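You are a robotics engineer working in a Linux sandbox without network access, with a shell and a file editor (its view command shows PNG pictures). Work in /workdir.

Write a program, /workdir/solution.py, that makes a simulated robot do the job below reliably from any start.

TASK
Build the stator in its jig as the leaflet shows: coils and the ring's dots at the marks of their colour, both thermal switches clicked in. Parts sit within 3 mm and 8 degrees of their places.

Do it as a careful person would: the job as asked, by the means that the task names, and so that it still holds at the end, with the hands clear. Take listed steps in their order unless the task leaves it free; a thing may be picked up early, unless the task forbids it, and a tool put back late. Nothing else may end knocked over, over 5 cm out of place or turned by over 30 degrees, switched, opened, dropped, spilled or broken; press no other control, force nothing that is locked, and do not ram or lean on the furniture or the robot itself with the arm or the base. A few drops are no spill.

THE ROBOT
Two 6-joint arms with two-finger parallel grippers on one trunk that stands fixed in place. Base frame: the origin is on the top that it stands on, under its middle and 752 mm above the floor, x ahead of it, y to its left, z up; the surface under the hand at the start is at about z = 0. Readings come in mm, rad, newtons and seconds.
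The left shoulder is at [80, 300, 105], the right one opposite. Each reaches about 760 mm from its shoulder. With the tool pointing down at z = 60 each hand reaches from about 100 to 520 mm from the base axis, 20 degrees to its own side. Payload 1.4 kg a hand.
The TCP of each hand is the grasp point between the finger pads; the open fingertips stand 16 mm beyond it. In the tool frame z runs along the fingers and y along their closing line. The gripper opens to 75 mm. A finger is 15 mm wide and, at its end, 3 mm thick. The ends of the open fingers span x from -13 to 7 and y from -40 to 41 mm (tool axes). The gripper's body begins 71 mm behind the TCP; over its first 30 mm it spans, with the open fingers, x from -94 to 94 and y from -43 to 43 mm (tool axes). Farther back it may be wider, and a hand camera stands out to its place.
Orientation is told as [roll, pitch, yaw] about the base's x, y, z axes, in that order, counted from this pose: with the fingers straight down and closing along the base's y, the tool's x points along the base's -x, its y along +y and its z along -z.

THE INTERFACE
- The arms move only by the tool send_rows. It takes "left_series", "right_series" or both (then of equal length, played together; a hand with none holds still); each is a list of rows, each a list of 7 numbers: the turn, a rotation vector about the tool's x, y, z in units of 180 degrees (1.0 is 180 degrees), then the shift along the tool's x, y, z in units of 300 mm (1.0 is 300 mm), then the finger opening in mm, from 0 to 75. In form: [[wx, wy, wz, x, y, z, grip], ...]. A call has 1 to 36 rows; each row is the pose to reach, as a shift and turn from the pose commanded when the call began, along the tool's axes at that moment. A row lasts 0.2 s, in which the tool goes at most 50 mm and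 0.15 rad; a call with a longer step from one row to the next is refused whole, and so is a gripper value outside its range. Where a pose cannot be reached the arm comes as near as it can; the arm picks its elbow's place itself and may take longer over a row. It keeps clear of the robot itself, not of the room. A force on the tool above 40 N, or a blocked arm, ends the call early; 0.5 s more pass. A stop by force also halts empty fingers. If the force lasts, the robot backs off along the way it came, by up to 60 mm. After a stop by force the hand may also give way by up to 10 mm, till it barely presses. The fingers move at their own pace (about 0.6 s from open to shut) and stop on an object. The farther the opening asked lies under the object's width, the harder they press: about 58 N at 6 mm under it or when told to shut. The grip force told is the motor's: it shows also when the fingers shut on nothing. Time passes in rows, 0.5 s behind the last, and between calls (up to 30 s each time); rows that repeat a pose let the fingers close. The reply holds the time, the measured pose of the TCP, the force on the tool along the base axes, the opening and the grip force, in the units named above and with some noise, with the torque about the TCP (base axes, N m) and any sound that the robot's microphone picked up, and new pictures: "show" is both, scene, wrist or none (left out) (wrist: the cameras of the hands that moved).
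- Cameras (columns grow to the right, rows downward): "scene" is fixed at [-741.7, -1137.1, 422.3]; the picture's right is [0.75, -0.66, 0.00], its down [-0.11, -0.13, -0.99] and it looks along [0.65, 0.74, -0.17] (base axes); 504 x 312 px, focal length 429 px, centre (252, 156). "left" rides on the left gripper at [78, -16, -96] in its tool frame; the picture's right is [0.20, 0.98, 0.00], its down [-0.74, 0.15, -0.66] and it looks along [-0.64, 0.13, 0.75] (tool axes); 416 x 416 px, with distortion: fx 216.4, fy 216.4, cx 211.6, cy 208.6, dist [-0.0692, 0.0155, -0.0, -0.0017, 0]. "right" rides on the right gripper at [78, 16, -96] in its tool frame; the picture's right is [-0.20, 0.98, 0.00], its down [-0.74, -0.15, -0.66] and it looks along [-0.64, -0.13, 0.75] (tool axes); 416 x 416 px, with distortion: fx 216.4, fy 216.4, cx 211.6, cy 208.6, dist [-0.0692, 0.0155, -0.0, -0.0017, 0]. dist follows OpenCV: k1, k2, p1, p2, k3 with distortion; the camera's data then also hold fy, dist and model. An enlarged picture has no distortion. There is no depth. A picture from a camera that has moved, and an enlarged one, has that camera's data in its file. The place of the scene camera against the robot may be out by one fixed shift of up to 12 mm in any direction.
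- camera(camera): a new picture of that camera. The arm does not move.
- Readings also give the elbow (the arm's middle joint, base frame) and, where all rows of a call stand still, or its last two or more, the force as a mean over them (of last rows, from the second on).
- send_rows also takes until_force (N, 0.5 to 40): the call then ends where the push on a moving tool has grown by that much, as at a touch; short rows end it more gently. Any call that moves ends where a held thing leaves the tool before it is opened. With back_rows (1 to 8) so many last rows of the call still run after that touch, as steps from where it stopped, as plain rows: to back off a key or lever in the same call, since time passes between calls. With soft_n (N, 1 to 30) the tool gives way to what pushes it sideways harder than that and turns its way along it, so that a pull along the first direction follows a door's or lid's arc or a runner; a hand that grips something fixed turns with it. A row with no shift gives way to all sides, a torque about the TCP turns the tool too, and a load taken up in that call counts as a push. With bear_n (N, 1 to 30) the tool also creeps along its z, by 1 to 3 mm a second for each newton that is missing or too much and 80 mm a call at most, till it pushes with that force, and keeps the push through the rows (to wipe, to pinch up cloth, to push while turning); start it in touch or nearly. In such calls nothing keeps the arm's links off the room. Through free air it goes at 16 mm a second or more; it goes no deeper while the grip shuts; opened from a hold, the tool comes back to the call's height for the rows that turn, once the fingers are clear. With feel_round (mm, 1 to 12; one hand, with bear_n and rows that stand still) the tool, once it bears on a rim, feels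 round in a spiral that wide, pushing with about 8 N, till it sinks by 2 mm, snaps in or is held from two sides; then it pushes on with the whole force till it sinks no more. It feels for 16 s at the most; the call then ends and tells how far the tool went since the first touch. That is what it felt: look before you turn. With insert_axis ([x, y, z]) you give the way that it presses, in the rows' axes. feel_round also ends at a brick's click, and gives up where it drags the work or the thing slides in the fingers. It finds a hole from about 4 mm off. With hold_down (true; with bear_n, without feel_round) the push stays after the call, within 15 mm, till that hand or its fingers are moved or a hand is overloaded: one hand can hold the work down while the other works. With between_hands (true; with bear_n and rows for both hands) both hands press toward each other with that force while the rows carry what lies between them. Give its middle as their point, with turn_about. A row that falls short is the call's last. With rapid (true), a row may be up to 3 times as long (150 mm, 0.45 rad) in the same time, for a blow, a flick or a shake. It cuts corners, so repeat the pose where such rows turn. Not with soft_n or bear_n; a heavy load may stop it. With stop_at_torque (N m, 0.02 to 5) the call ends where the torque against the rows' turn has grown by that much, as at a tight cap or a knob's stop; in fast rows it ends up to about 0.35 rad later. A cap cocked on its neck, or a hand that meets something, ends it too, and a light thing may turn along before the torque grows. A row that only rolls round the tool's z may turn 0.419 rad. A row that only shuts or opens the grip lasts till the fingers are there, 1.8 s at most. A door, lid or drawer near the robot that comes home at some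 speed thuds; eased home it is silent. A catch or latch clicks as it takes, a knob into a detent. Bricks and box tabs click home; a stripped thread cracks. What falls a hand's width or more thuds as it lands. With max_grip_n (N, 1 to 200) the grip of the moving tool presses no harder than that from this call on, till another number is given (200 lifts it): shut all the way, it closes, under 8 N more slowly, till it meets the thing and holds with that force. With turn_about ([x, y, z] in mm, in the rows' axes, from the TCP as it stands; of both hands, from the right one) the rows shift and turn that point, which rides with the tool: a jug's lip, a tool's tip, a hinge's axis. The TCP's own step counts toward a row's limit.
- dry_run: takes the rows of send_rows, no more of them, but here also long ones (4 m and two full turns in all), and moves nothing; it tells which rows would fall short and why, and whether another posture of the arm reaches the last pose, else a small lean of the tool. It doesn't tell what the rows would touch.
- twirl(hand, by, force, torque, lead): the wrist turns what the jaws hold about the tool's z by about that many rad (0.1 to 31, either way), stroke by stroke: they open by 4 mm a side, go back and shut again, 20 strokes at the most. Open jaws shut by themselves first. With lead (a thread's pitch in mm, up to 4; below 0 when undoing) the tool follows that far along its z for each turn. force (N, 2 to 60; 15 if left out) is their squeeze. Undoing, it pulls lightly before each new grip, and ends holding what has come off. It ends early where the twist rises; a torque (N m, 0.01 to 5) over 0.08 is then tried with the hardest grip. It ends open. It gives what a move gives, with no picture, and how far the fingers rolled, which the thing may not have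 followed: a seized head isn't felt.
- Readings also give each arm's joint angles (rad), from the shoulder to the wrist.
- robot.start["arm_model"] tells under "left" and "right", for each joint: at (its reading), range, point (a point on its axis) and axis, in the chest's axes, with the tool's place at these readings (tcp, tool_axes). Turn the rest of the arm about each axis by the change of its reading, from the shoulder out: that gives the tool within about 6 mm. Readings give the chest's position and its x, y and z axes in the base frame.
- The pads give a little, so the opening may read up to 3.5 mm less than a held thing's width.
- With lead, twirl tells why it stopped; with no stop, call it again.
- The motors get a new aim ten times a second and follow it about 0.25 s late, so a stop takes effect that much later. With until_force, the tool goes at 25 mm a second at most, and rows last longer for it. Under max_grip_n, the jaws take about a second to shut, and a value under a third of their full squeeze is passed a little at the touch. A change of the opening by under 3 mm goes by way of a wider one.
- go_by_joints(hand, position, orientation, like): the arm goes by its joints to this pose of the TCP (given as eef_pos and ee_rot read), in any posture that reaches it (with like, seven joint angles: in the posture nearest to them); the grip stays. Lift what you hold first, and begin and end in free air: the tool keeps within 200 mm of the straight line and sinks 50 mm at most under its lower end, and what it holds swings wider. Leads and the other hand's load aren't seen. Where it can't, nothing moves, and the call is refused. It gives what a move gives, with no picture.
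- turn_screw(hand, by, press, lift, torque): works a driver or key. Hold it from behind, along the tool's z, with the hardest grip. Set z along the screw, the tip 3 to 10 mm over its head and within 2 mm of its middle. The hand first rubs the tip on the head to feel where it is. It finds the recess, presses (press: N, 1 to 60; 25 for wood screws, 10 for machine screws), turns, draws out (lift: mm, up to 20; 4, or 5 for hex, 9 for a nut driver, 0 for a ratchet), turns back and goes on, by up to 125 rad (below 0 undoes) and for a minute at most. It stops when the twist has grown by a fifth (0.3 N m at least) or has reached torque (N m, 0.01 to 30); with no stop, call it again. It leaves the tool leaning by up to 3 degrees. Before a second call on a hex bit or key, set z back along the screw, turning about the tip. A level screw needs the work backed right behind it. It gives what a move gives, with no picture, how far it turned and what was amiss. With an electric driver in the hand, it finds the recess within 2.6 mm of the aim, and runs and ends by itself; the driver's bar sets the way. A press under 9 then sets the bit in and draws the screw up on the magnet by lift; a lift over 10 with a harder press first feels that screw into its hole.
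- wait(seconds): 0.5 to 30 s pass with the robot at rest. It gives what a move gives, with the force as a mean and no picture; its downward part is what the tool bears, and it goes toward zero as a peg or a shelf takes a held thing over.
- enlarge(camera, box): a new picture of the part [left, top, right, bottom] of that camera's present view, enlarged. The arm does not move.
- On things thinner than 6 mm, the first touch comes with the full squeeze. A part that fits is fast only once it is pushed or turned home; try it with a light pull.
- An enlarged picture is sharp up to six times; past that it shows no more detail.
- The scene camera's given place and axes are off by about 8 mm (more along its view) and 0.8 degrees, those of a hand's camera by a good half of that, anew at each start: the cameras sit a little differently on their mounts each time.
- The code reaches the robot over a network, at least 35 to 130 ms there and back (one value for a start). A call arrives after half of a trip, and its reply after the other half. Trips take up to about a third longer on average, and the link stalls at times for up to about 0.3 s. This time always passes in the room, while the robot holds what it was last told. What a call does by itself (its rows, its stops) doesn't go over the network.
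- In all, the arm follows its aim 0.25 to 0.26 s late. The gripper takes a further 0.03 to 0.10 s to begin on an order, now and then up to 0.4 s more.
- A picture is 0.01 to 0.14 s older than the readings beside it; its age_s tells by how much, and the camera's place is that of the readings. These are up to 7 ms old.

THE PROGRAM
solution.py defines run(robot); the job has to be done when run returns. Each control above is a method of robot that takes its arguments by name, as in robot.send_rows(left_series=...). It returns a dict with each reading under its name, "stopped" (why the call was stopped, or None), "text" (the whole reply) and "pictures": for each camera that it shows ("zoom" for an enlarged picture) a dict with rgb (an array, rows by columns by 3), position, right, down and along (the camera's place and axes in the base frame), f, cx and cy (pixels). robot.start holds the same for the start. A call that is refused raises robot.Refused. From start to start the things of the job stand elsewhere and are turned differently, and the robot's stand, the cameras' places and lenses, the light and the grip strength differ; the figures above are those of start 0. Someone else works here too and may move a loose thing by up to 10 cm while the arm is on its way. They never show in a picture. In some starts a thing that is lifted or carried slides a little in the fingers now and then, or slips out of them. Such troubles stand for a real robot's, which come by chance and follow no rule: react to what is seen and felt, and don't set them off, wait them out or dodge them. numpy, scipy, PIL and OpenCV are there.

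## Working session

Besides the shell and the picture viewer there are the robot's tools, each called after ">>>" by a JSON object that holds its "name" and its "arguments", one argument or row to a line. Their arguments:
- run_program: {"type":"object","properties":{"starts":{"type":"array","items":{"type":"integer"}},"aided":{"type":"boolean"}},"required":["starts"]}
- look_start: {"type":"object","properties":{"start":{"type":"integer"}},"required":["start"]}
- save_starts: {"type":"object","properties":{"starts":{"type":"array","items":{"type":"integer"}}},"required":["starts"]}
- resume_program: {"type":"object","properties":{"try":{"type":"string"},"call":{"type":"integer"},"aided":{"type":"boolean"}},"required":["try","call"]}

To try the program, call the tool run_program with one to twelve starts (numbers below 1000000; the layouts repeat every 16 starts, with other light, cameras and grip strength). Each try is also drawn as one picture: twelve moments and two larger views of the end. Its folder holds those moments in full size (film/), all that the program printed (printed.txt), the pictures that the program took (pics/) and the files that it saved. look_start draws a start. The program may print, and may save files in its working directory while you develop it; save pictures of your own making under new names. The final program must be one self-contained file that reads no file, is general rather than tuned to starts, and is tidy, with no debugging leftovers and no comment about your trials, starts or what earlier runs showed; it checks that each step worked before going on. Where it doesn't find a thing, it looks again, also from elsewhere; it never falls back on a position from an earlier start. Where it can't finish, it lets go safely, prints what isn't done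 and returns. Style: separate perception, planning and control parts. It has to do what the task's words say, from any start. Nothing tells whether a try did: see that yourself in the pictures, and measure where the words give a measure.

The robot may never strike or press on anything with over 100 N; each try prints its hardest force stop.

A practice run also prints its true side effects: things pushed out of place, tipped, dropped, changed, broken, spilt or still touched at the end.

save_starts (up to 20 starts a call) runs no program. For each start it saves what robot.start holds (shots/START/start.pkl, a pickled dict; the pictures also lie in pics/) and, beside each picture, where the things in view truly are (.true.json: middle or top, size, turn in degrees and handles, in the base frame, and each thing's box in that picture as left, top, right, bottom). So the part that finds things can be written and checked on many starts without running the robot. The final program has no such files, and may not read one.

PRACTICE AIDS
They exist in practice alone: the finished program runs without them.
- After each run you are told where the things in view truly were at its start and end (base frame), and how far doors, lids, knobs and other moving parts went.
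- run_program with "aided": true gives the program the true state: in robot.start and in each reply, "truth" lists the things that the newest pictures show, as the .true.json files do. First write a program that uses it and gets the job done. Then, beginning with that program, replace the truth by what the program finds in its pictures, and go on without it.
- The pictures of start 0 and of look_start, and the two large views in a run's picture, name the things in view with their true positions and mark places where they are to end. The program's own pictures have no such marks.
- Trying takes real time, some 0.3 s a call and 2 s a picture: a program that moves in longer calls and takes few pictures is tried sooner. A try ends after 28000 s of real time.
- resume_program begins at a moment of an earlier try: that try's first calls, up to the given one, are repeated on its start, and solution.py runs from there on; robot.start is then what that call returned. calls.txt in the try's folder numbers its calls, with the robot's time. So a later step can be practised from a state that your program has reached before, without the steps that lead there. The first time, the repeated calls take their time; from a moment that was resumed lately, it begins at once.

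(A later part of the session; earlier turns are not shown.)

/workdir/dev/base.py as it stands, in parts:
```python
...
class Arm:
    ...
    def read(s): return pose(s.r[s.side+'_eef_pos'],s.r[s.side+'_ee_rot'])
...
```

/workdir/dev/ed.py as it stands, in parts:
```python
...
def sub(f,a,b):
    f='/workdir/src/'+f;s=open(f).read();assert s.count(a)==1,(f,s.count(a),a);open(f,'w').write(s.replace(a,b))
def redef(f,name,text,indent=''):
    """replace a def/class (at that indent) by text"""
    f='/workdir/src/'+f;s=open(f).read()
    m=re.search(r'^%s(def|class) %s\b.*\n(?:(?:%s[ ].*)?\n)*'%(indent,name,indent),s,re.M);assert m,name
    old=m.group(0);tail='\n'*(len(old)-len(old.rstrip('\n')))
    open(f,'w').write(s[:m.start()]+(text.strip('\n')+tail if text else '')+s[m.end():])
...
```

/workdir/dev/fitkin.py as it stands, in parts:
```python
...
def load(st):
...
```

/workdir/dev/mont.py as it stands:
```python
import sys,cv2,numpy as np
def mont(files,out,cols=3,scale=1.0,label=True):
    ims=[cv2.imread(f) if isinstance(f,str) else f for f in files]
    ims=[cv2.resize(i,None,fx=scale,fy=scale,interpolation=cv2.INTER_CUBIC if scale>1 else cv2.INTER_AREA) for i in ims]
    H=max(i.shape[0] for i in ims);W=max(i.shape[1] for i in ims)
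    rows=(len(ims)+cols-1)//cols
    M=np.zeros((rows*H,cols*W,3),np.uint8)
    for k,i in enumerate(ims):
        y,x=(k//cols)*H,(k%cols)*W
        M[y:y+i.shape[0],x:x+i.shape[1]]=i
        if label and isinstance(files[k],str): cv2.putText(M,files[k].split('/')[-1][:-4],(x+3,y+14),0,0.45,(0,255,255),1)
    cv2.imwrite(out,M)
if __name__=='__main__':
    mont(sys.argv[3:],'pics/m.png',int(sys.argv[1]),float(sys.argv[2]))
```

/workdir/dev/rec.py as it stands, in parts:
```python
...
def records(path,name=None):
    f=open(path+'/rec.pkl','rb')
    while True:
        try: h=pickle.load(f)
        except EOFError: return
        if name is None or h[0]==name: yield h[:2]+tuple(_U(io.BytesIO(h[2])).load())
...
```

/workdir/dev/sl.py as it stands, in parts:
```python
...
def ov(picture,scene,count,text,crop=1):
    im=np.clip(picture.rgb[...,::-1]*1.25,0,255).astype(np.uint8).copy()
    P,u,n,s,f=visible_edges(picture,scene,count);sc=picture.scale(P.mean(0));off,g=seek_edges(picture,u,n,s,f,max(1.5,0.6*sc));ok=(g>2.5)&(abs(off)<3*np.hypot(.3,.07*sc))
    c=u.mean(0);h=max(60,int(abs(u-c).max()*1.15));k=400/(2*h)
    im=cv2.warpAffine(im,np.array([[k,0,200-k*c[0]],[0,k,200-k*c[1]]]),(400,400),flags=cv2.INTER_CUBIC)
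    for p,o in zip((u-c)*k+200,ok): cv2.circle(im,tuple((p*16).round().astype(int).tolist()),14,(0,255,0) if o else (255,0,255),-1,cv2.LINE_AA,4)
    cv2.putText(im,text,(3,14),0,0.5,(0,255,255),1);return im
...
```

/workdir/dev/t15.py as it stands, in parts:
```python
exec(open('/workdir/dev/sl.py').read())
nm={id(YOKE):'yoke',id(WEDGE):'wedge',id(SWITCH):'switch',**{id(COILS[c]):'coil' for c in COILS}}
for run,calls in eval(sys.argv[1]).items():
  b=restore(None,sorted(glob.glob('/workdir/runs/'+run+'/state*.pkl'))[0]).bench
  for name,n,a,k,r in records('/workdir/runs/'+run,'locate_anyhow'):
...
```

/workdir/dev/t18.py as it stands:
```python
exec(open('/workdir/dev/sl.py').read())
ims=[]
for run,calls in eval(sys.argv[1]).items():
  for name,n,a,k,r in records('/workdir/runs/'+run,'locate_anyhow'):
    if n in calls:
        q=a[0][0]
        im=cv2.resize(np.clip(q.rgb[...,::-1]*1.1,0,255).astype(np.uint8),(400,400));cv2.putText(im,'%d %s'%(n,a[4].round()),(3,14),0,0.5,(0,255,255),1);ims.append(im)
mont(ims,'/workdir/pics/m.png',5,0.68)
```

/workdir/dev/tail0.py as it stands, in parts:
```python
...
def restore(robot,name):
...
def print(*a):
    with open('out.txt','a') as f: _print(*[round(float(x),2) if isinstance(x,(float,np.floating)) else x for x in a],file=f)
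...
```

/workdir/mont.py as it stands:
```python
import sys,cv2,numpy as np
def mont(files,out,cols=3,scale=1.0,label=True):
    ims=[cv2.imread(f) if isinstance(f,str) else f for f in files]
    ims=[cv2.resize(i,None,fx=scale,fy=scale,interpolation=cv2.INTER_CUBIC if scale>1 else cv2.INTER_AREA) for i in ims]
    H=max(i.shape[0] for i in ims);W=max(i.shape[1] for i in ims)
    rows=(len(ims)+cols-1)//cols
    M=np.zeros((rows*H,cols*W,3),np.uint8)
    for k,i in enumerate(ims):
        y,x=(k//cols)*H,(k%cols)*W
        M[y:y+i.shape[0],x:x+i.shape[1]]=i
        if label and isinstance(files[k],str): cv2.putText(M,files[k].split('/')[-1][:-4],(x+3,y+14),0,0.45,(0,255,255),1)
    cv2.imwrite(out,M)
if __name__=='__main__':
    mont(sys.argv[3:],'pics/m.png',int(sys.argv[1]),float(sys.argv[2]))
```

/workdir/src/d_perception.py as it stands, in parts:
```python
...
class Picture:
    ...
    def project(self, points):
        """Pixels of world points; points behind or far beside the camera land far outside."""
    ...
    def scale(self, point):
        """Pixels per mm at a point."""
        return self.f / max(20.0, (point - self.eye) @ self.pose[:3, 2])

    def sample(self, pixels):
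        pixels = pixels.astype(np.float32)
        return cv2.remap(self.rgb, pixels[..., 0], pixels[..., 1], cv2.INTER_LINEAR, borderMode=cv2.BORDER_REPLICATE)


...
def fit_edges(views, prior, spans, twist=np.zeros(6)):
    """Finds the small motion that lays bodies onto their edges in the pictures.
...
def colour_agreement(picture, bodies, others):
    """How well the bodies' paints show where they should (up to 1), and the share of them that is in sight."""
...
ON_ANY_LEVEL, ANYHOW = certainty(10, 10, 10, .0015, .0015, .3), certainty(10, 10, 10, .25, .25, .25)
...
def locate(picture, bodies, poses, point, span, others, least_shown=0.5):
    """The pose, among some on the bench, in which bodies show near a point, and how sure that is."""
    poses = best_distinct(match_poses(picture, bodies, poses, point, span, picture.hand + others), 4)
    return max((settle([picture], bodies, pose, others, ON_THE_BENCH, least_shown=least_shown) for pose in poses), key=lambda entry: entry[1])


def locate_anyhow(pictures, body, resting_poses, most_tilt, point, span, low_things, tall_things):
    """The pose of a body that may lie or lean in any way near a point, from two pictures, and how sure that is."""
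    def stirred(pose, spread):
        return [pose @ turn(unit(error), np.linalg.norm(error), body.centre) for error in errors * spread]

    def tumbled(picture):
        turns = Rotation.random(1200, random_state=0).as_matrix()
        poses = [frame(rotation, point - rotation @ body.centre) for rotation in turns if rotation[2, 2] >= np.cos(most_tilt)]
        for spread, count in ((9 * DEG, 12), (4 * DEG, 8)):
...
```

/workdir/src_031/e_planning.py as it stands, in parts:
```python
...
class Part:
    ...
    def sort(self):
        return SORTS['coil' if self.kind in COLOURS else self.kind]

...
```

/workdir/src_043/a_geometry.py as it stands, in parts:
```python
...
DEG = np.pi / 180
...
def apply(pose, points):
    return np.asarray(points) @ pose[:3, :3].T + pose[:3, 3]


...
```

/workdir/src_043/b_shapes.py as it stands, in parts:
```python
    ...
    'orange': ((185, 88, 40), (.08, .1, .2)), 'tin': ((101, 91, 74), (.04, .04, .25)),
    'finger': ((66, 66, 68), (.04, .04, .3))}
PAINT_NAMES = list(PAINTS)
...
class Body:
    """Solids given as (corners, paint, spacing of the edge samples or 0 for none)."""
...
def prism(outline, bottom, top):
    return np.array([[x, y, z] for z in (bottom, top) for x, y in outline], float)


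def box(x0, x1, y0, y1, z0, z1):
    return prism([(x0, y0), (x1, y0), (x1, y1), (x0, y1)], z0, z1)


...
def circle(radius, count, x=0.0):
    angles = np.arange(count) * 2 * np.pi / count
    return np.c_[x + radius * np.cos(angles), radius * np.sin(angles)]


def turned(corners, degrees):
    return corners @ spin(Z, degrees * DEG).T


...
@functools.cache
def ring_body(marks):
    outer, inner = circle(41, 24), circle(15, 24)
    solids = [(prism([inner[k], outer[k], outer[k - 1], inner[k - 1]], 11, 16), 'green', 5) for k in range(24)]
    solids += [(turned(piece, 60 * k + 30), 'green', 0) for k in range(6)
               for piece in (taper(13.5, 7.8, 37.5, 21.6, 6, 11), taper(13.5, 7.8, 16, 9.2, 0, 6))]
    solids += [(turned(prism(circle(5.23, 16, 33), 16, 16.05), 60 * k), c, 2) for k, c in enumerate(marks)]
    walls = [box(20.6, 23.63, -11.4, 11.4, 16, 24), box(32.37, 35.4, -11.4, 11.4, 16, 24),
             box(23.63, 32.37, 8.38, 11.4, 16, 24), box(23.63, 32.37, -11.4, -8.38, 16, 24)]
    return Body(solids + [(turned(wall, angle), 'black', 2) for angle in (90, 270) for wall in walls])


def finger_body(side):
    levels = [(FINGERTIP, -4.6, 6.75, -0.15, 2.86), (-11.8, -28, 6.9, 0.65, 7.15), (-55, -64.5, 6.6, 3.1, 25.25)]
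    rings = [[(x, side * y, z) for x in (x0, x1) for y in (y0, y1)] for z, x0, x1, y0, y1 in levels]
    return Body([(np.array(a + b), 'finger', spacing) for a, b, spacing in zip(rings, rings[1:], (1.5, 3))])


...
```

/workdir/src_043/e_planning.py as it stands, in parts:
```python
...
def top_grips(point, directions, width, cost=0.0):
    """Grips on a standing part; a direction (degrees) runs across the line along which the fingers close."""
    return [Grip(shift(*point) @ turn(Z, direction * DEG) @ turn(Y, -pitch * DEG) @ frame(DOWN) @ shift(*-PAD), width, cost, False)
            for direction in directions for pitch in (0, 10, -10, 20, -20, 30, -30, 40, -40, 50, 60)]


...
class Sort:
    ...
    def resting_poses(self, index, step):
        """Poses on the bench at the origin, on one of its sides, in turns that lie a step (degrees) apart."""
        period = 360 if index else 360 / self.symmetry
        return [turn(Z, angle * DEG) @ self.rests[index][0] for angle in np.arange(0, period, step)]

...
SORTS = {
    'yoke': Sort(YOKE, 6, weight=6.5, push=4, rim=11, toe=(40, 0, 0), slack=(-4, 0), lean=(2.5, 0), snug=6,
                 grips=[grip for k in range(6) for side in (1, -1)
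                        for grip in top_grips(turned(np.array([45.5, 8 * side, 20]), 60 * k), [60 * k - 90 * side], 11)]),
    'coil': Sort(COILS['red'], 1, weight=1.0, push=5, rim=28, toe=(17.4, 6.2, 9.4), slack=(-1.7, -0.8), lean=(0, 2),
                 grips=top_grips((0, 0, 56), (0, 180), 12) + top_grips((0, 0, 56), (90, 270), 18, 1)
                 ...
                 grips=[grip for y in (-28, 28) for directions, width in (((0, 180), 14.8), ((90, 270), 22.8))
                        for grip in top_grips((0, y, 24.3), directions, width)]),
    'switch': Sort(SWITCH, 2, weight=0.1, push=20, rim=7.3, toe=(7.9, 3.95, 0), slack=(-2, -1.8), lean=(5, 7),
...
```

View /workdir/pics/m.png

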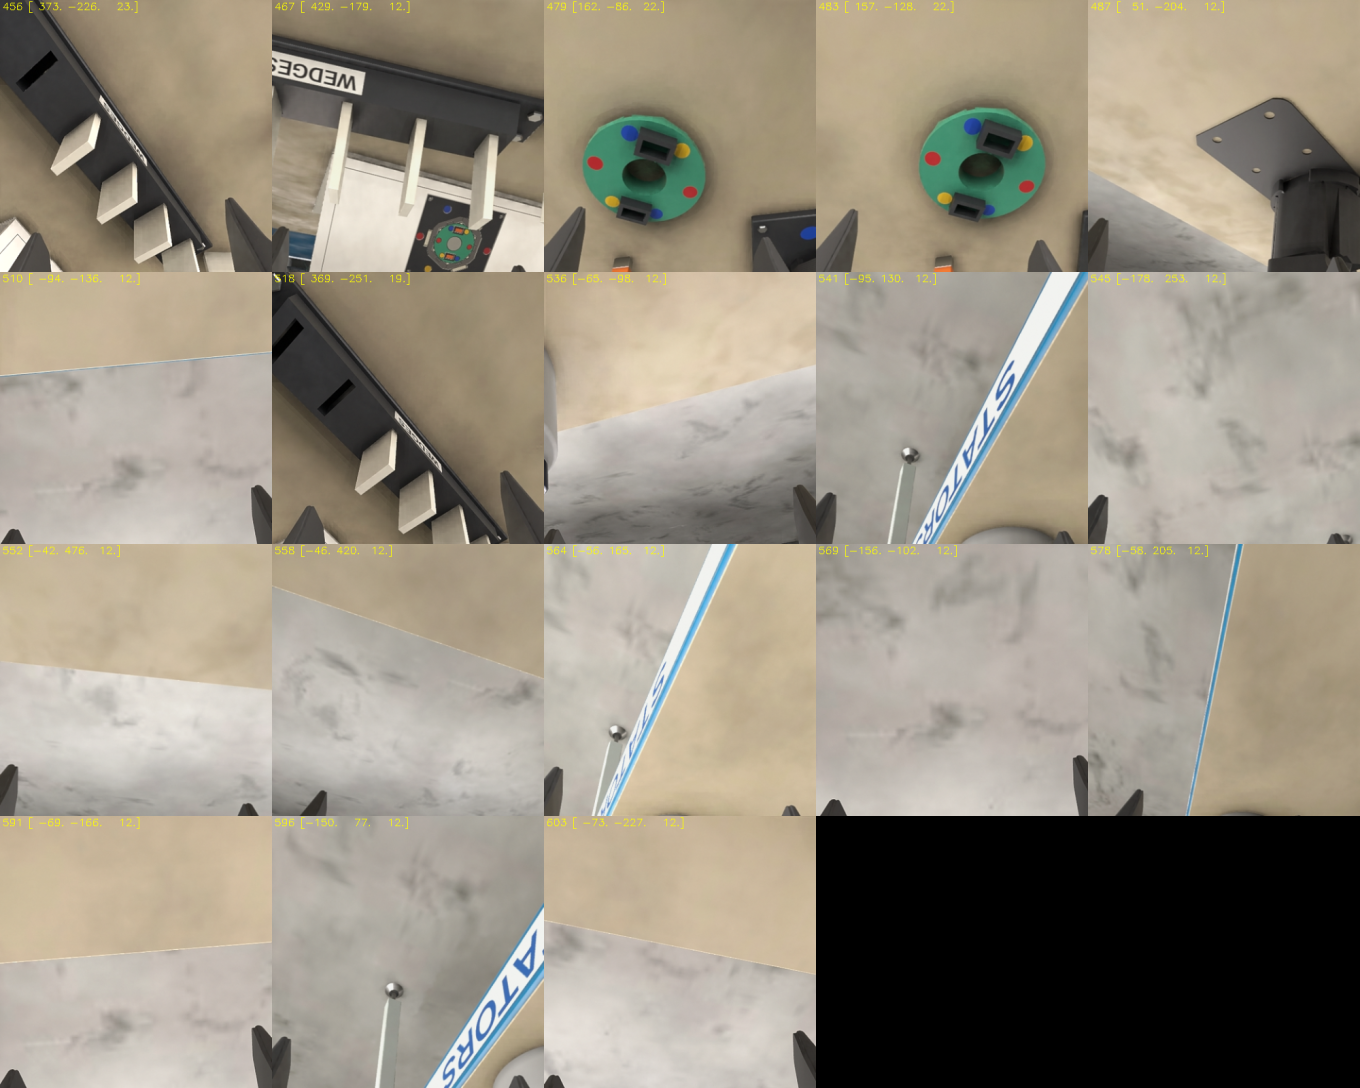

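```bash
cd /workdir && python3 - <<'EOF'
import glob,json
import numpy as np
P={}
for f in sorted(glob.glob('/workdir/shots/*/pics/*scene*.true.json')):
    for t in json.load(open(f))['things']:
        P.setdefault(t['name'],[]).append(t['centre'])
for k,v in P.items(): v=np.array(v);print(k,v.min(0),v.max(0),len(v))
EOF
python3 dev/t18.py "{'043_start96':[787,799,841],'043_start101':[611]}"; grep -n examine runs/043_start101/out.txt | tail -12 | cut -c1-120;  grep -n "examine ring" runs/043_start96/out.txt | cut -c1-220
```

```text
stator yoke [173. -19.  14.] [503. 339.  14.] 16
red coil [  22. -192.   32.] [523. 439.  32.] 30
slot wedge [ 350. -410.   33.] [714. -80.  33.] 96
yellow coil [  67. -132.   32.] [504. 500.  32.] 31
blue coil [-101. -137.   32.] [378. 536.  32.] 31
link ring [ 129. -351.   12.] [425. -25.  12.] 12
thermal switch [ 133. -488.   12.] [ 485. -115.   12.] 24
wire spool [ 424. -420.   50.] [720. 420.  50.] 8
leaflet [ 568. -144.  133.] [624. 139. 133.] 8
234: examine wedge [349.87  -1.73  12.  ] 0.93 (array([352.69,  -1.68,   8.72]), array([-0.23, -0.96, -0.13]), np.float6
249: examine wedge [319.04 -60.95  12.  ] 0.84 (array([323.5 , -56.44,   2.14]), array([ 0., -1., -0.]), np.float64(-14.
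261: examine wedge [353.95 -52.29  12.  ] 0.84 (array([358.29, -49.7 ,   4.95]), array([-0.32, -0.95,  0.01]), np.float6
444: examine wedge [282.35 326.55  12.  ] 0.76 (array([285.75, 329.34,   2.91]), array([ 0.04, -1.  , -0.02]), np.float6
542: examine ring [239.79  -8.64  14.  ] 0.0 (array([245.22, -13.28,   7.9 ]), array([-0.02,  0.01,  1.  ]), np.float64(
543: examine ring [317.74  87.97  72.  ] 0.0 (array([361.14,  79.69,   6.19]), array([ 0.14, -0.05,  0.99]), np.float64(
544: examine ring [254.8  -28.55  14.  ] 0.0 (array([243.99, -12.52,  10.97]), array([-0.  ,  0.05,  1.  ]), np.float64(
545: examine ring [215.42  -4.86  14.  ] 0.0 (array([245.75, -13.62,   8.53]), array([ 0.  , -0.03,  1.  ]), np.float64(
546: examine ring [262.25   6.14  14.  ] 0.0 (array([245.07, -13.71,   8.23]), array([-0.04,  0.01,  1.  ]), np.float64(
487: examine ring [229.8  -99.61  14.  ] 0.0 (array([ 212.46, -114.62,    7.57]), array([-0.  , -0.11,  0.99]), np.float64(110.57418105664905)) 787
488: examine ring [276.33 -17.24 115.04] 0.0 (array([328.83,  44.8 ,  12.  ]), array([0., 0., 1.]), np.float64(119.99999999999999)) 791
489: examine ring [ 206.83 -113.27   14.  ] 0.21 (array([ 213.39, -114.87,   10.17]), array([-0., -0.,  1.]), np.float64(1.9775590228866466)) 799
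490: examine ring [ 184.17 -114.52   14.  ] 0.27 (array([ 213.42, -115.28,   12.1 ]), array([-0., -0.,  1.]), np.float64(100.81631452995792)) 841
```

```bash
cd /workdir && cat > dev/t18.py <<'EOF'
exec(open('/workdir/dev/sl.py').read())
ims=[]
for run,calls in eval(sys.argv[1]).items():
  for name,n,a,k,r in records('/workdir/runs/'+run,'locate_anyhow'):
    if n in calls:
      for q in a[0]:
        im=np.clip(q.rgb[...,::-1]*1.4,0,255).astype(np.uint8)
        c=q.project(apply(r[0],a[1].centre));h=55*q.scale(apply(r[0],a[1].centre));k=500/(2*h)
        im=cv2.warpAffine(im,np.array([[k,0,250-k*c[0]],[0,k,250-k*c[1]]]),(500,500),flags=cv2.INTER_CUBIC)
        cv2.putText(im,'%d %s'%(n,a[4].round()),(3,14),0,0.5,(0,255,255),1);ims.append(im)
mont(ims,'/workdir/pics/m.png',3,0.9)
EOF
python3 dev/t18.py "{'043_start96':[787,799],'043_start101':[611]}"; grep -h -i "ring" runs/043_start96/printed.txt | head; ls runs/043_start96 | head -30
```

```text
862 ring it is nowhere to be seen [('l', array([476., 412., 153.]))]
GIVEN UP ring
arrivals.pkl
calls.txt
film
film.png
out.txt
pics
printed.txt
rec.pkl
solution.py
state101.pkl
state125.pkl
state157.pkl
state184.pkl
state209.pkl
state238.pkl
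state263.pkl
state288.pkl
state302.pkl
state323.pkl
state440.pkl
state607.pkl
state636.pkl
state665.pkl
state692.pkl
state718.pkl
state768.pkl
state781.pkl
state862.pkl
```

View /workdir/pics/m.png

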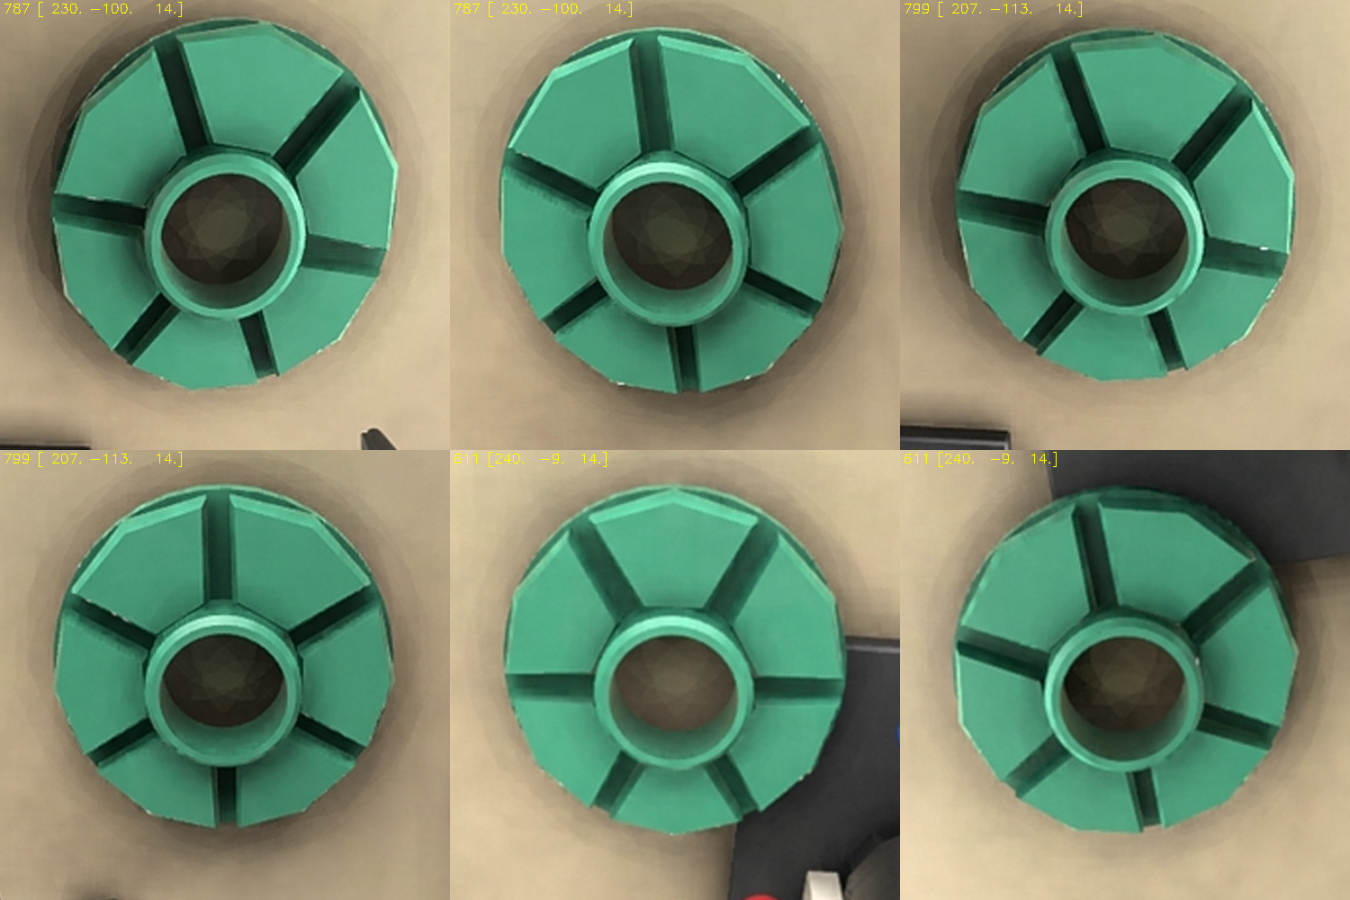

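```bash
cd /workdir && cat > dev/do.py <<'EOF'
from ed import *
sub('b_shapes.py',"""    'finger': ((66, 66, 68), (.04, .04, .3))}""","""    'groove': ((25, 60, 47), (.15, .08, .5)), 'finger': ((66, 66, 68), (.04, .04, .3))}""")
redef('b_shapes.py','ring_body','''
def ring_body(marks):
    """A disc with the dots and two sockets on top; underneath, a collar and six segments with grooves between them."""
    def annulus(inner, outer, bottom, top):
        return [prism([inner[k], outer[k], outer[k - 1], inner[k - 1]], bottom, top) for k in range(len(inner))]

    segment = prism([(15.5, -8.95), (34, -19.63), (41, 0), (34, 19.63), (15.5, 8.95)], 6, 11)
    solids = [(piece, 'green', 5) for piece in annulus(circle(15, 24), circle(41, 24), 11, 16)]
    solids += [(piece, 'green', 4) for piece in annulus(circle(15.3, 12), circle(18.3, 12), 0, 11)]
    for k, colour in enumerate(marks):
        solids += [(turned(segment, 60 * k + 30), 'green', 5), (turned(box(18.3, 39, -2.9, 2.9, 5.7, 6), 60 * k), 'groove', 3),
                   (turned(prism(circle(5.23, 16, 33), 16, 16.05), 60 * k), colour, 2)]
    walls = [box(20.6, 23.63, -11.4, 11.4, 16, 24), box(32.37, 35.4, -11.4, 11.4, 16, 24),
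             box(23.63, 32.37, 8.38, 11.4, 16, 24), box(23.63, 32.37, -11.4, -8.38, 16, 24)]
    return Body(solids + [(turned(wall, angle), 'black', 2) for angle in (90, 270) for wall in walls])
''')
sub('e_planning.py',"""                        for grip in top_grips((0, y, 24.3), directions, width)]),""","""                        for grip in top_grips((0, y, 24.3), directions, width)],
                 rests=(((0, 0, -1), 0), ((0, 0, 1), np.inf))),""")
EOF
cd dev && python3 do.py && cd .. && cat > dev/t19.py <<'EOF'
exec(open('/workdir/dev/sl.py').read())
ims=[];sort=SORTS['ring']
for run,calls in eval(sys.argv[1]).items():
  b=restore(None,sorted(glob.glob('/workdir/runs/'+run+'/state*.pkl'))[0]).bench
  for name,n,a,k,r in records('/workdir/runs/'+run,'locate_anyhow'):
    if n in calls:
        a=list(a);a[1]=ring_body(b.marks);a[2]=[pose for index in range(len(sort.rests)) for pose in sort.resting_poses(index, 12)];a[3]=np.pi
        t=time.time();p,s=locate_anyhow(*a);ps,body,others=a[0],a[1],a[-1]+a[-2]
        print(n,s,apply(p,body.centre),p[2,:3],time.time()-t)
        for q in ps:
            ims.append(ov(q,[(body,p)]+others+q.hand,1,'%d %.2f'%(n,s)))
            print(n,np.array(colour_agreement(q,[(body,p)],others+q.hand)),fit_edges([(q,p,[(body,np.eye(4))],others+q.hand)],ANYHOW,(0.6,))[2])
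mont(ims,'/workdir/pics/m.png',4,0.85)
EOF
sed -n 1,40p dev/rec.py; python3 dev/t19.py "{'043_start96':[787,799],'043_start101':[611],'043_start109':[582]}"
```

```text
import pickle,io
def _names():
    d={'YOKE':YOKE,'WEDGE':WEDGE,'SWITCH':SWITCH,'RACK':RACK,'PALM':PALM,'WRIST':WRIST,'MAST':MAST,'PARKED_ARM':PARKED_ARM,'FINGERS[1]':FINGERS[1],'FINGERS[-1]':FINGERS[-1]}
    d.update({'COILS[%r]'%c:COILS[c] for c in COLOURS})
    for p in itertools.permutations(COLOURS): d['jig_body(%r)'%(p*2,)]=jig_body(p*2);d['ring_body(%r)'%(p*2,)]=ring_body(p*2)
    return {id(b):n for n,b in d.items()}
_N={}
class _P(pickle.Pickler):
    def persistent_id(s,o):
        if isinstance(o,Body):
            if not _N: _N.update(_names())
            return ('B',_N.get(id(o)) or 'Body([(np.array(%r),"white",0)])'%o.corners.tolist())
        if isinstance(o,Picture):
            d=dict(o.__dict__);raw=d['data']['rgb'];d['bal']=d.pop('rgb').mean((0,1))/raw.mean((0,1))
            d['data']=dict(d['data'],rgb=cv2.imencode('.png',raw)[1]);return ('P',d)
        if isinstance(o,Part): return ('T',{k:v for k,v in o.__dict__.items() if k!='sort'})
class _U(pickle.Unpickler):
    def persistent_load(s,p):
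        if p[0]=='B': return eval(p[1])
        if p[0]=='T': o=Part.__new__(Part);o.__dict__.update(p[1]);o.sort=sort_of(o.kind);return o
        d=p[1];d['data']['rgb']=cv2.imdecode(d['data']['rgb'],1);o=Picture(d['data'],d['pose'],d['bal']);o.__dict__.update(d);return o
def records(path,name=None):
    f=open(path+'/rec.pkl','rb')
    while True:
        try: h=pickle.load(f)
        except EOFError: return
        if name is None or h[0]==name: yield h[:2]+tuple(_U(io.BytesIO(h[2])).load())
_DEPTH=0
def record(name,counter):
    f=globals()[name]
    def g(*a,**k):
        global _DEPTH
        _DEPTH+=1
        try: r=f(*a,**k)
        finally: _DEPTH-=1
        if _DEPTH: return r
        b=io.BytesIO();_P(b).dump((a,k,r))
        with open('rec.pkl','ab') as o: pickle.dump((name,counter(),b.getvalue()),o)
        return r
    globals()[name]=g
787 0.6872144288577154 [ 212.96 -115.46    9.97] [-0.  0. -1.] 122.75643801689148
787 [0.86 1.  ] 0.6135458167330677
787 [0.91 1.  ] 0.6209677419354839
799 0.7052545824847251 [ 212.8  -115.38   10.78] [-0.  0. -1.] 32.2352876663208
799 [0.87 1.  ] 0.5910931174089069
799 [0.9 1. ] 0.6598360655737705
611 0.6504891080969996 [244.41 -13.23  10.18] [ 0. -0. -1.] 124.21524286270142
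611 [0.93 1.  ] 0.5789043336058871
611 [0.88 1.  ] 0.6166666666666667
582 0.8104309586631485 [199.07 -81.71  11.45] [-0. -0.  1.] 14.37650990486145
582 [0.84 1.  ] 0.7642413987591653
582 [0.8 1. ] 0.6587254318046457
```

View /workdir/pics/m.png

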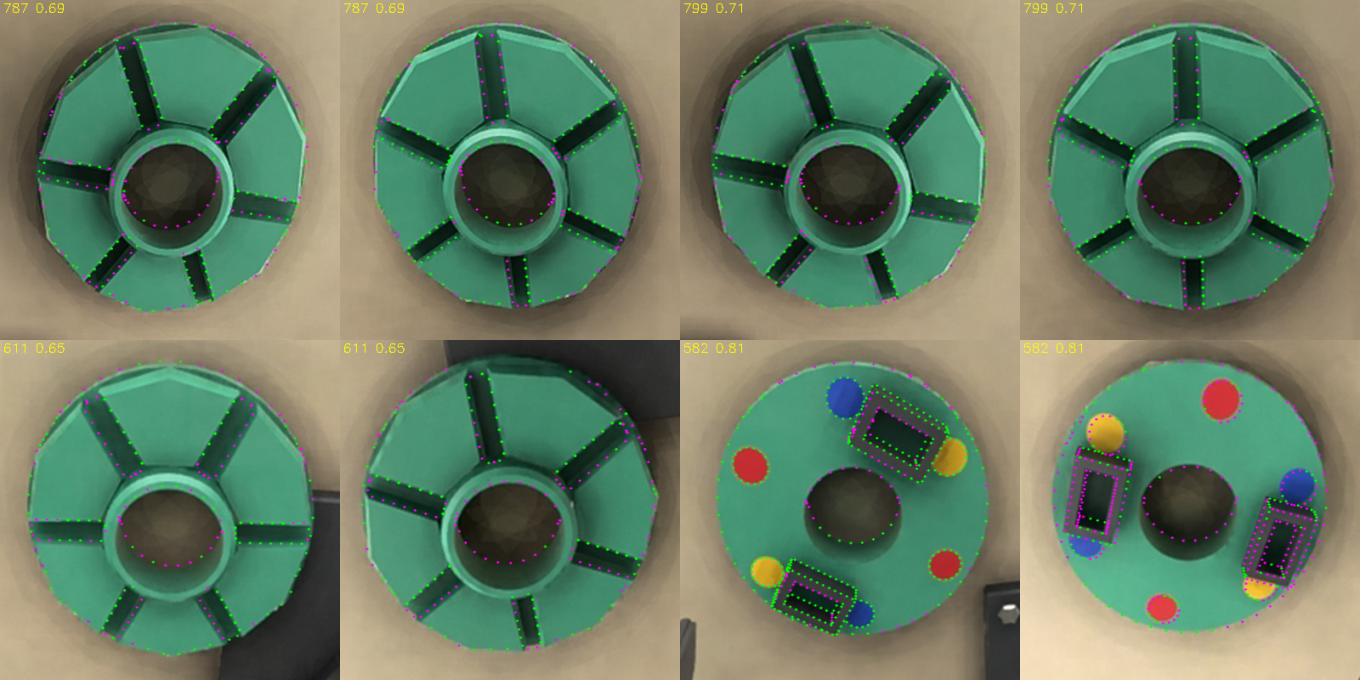

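```bash
cd /workdir && cat > dev/t20.py <<'EOF'
exec(open('/workdir/dev/sl.py').read())
ims=[];sort=SORTS['ring']
for run,calls in {'043_start96':[799],'043_start101':[611]}.items():
  b=restore(None,sorted(glob.glob('/workdir/runs/'+run+'/state*.pkl'))[0]).bench
  for name,n,a,k,r in records('/workdir/runs/'+run,'locate_anyhow'):
    if n in calls:
        body=ring_body(b.marks)
        for q in a[0]:
            p,s=locate(q,[(body,np.eye(4))],sort.resting_poses(1,12)[:5],a[4],27,a[-2])
            print(s,apply(p,body.centre))
            # rectify on the plane of the segments' faces, and on the collar's top
            for z in (6,0):
                st=np.arange(-45,45,0.15);G=np.stack([*np.meshgrid(st,st),np.full((600,600),z)],-1)
                im=np.clip(q.sample(q.project(apply(p,G)))[...,::-1]*1.5,0,255).astype(np.uint8).copy()
                for rad in ((41,20) if z else (15,18)):
                    for t in np.arange(0,360,6)*DEG: cv2.circle(im,(int(300+rad/0.15*np.cos(t)),int(300+rad/0.15*np.sin(t))),1,(0,0,255),-1)
                if z:
                  for y in (-2.5,2.5):
                    for x in range(-40,41,2): cv2.circle(im,(int(300+x/0.15),int(300+y/0.15)),1,(0,255,255),-1)
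                else: im=cv2.resize(im[150:450,150:450],(600,600))
                ims.append(im)
mont(ims,'/workdir/pics/m.png',4,0.65)
EOF
python3 dev/t20.py
```

```text
0.5951417004048583 [ 212.75 -115.65   11.62]
0.6639344262295082 [ 212.27 -115.49   11.86]
0.6013787510137876 [243.74 -13.35  12.13]
0.5847457627118644 [244.46 -12.58  11.77]
```

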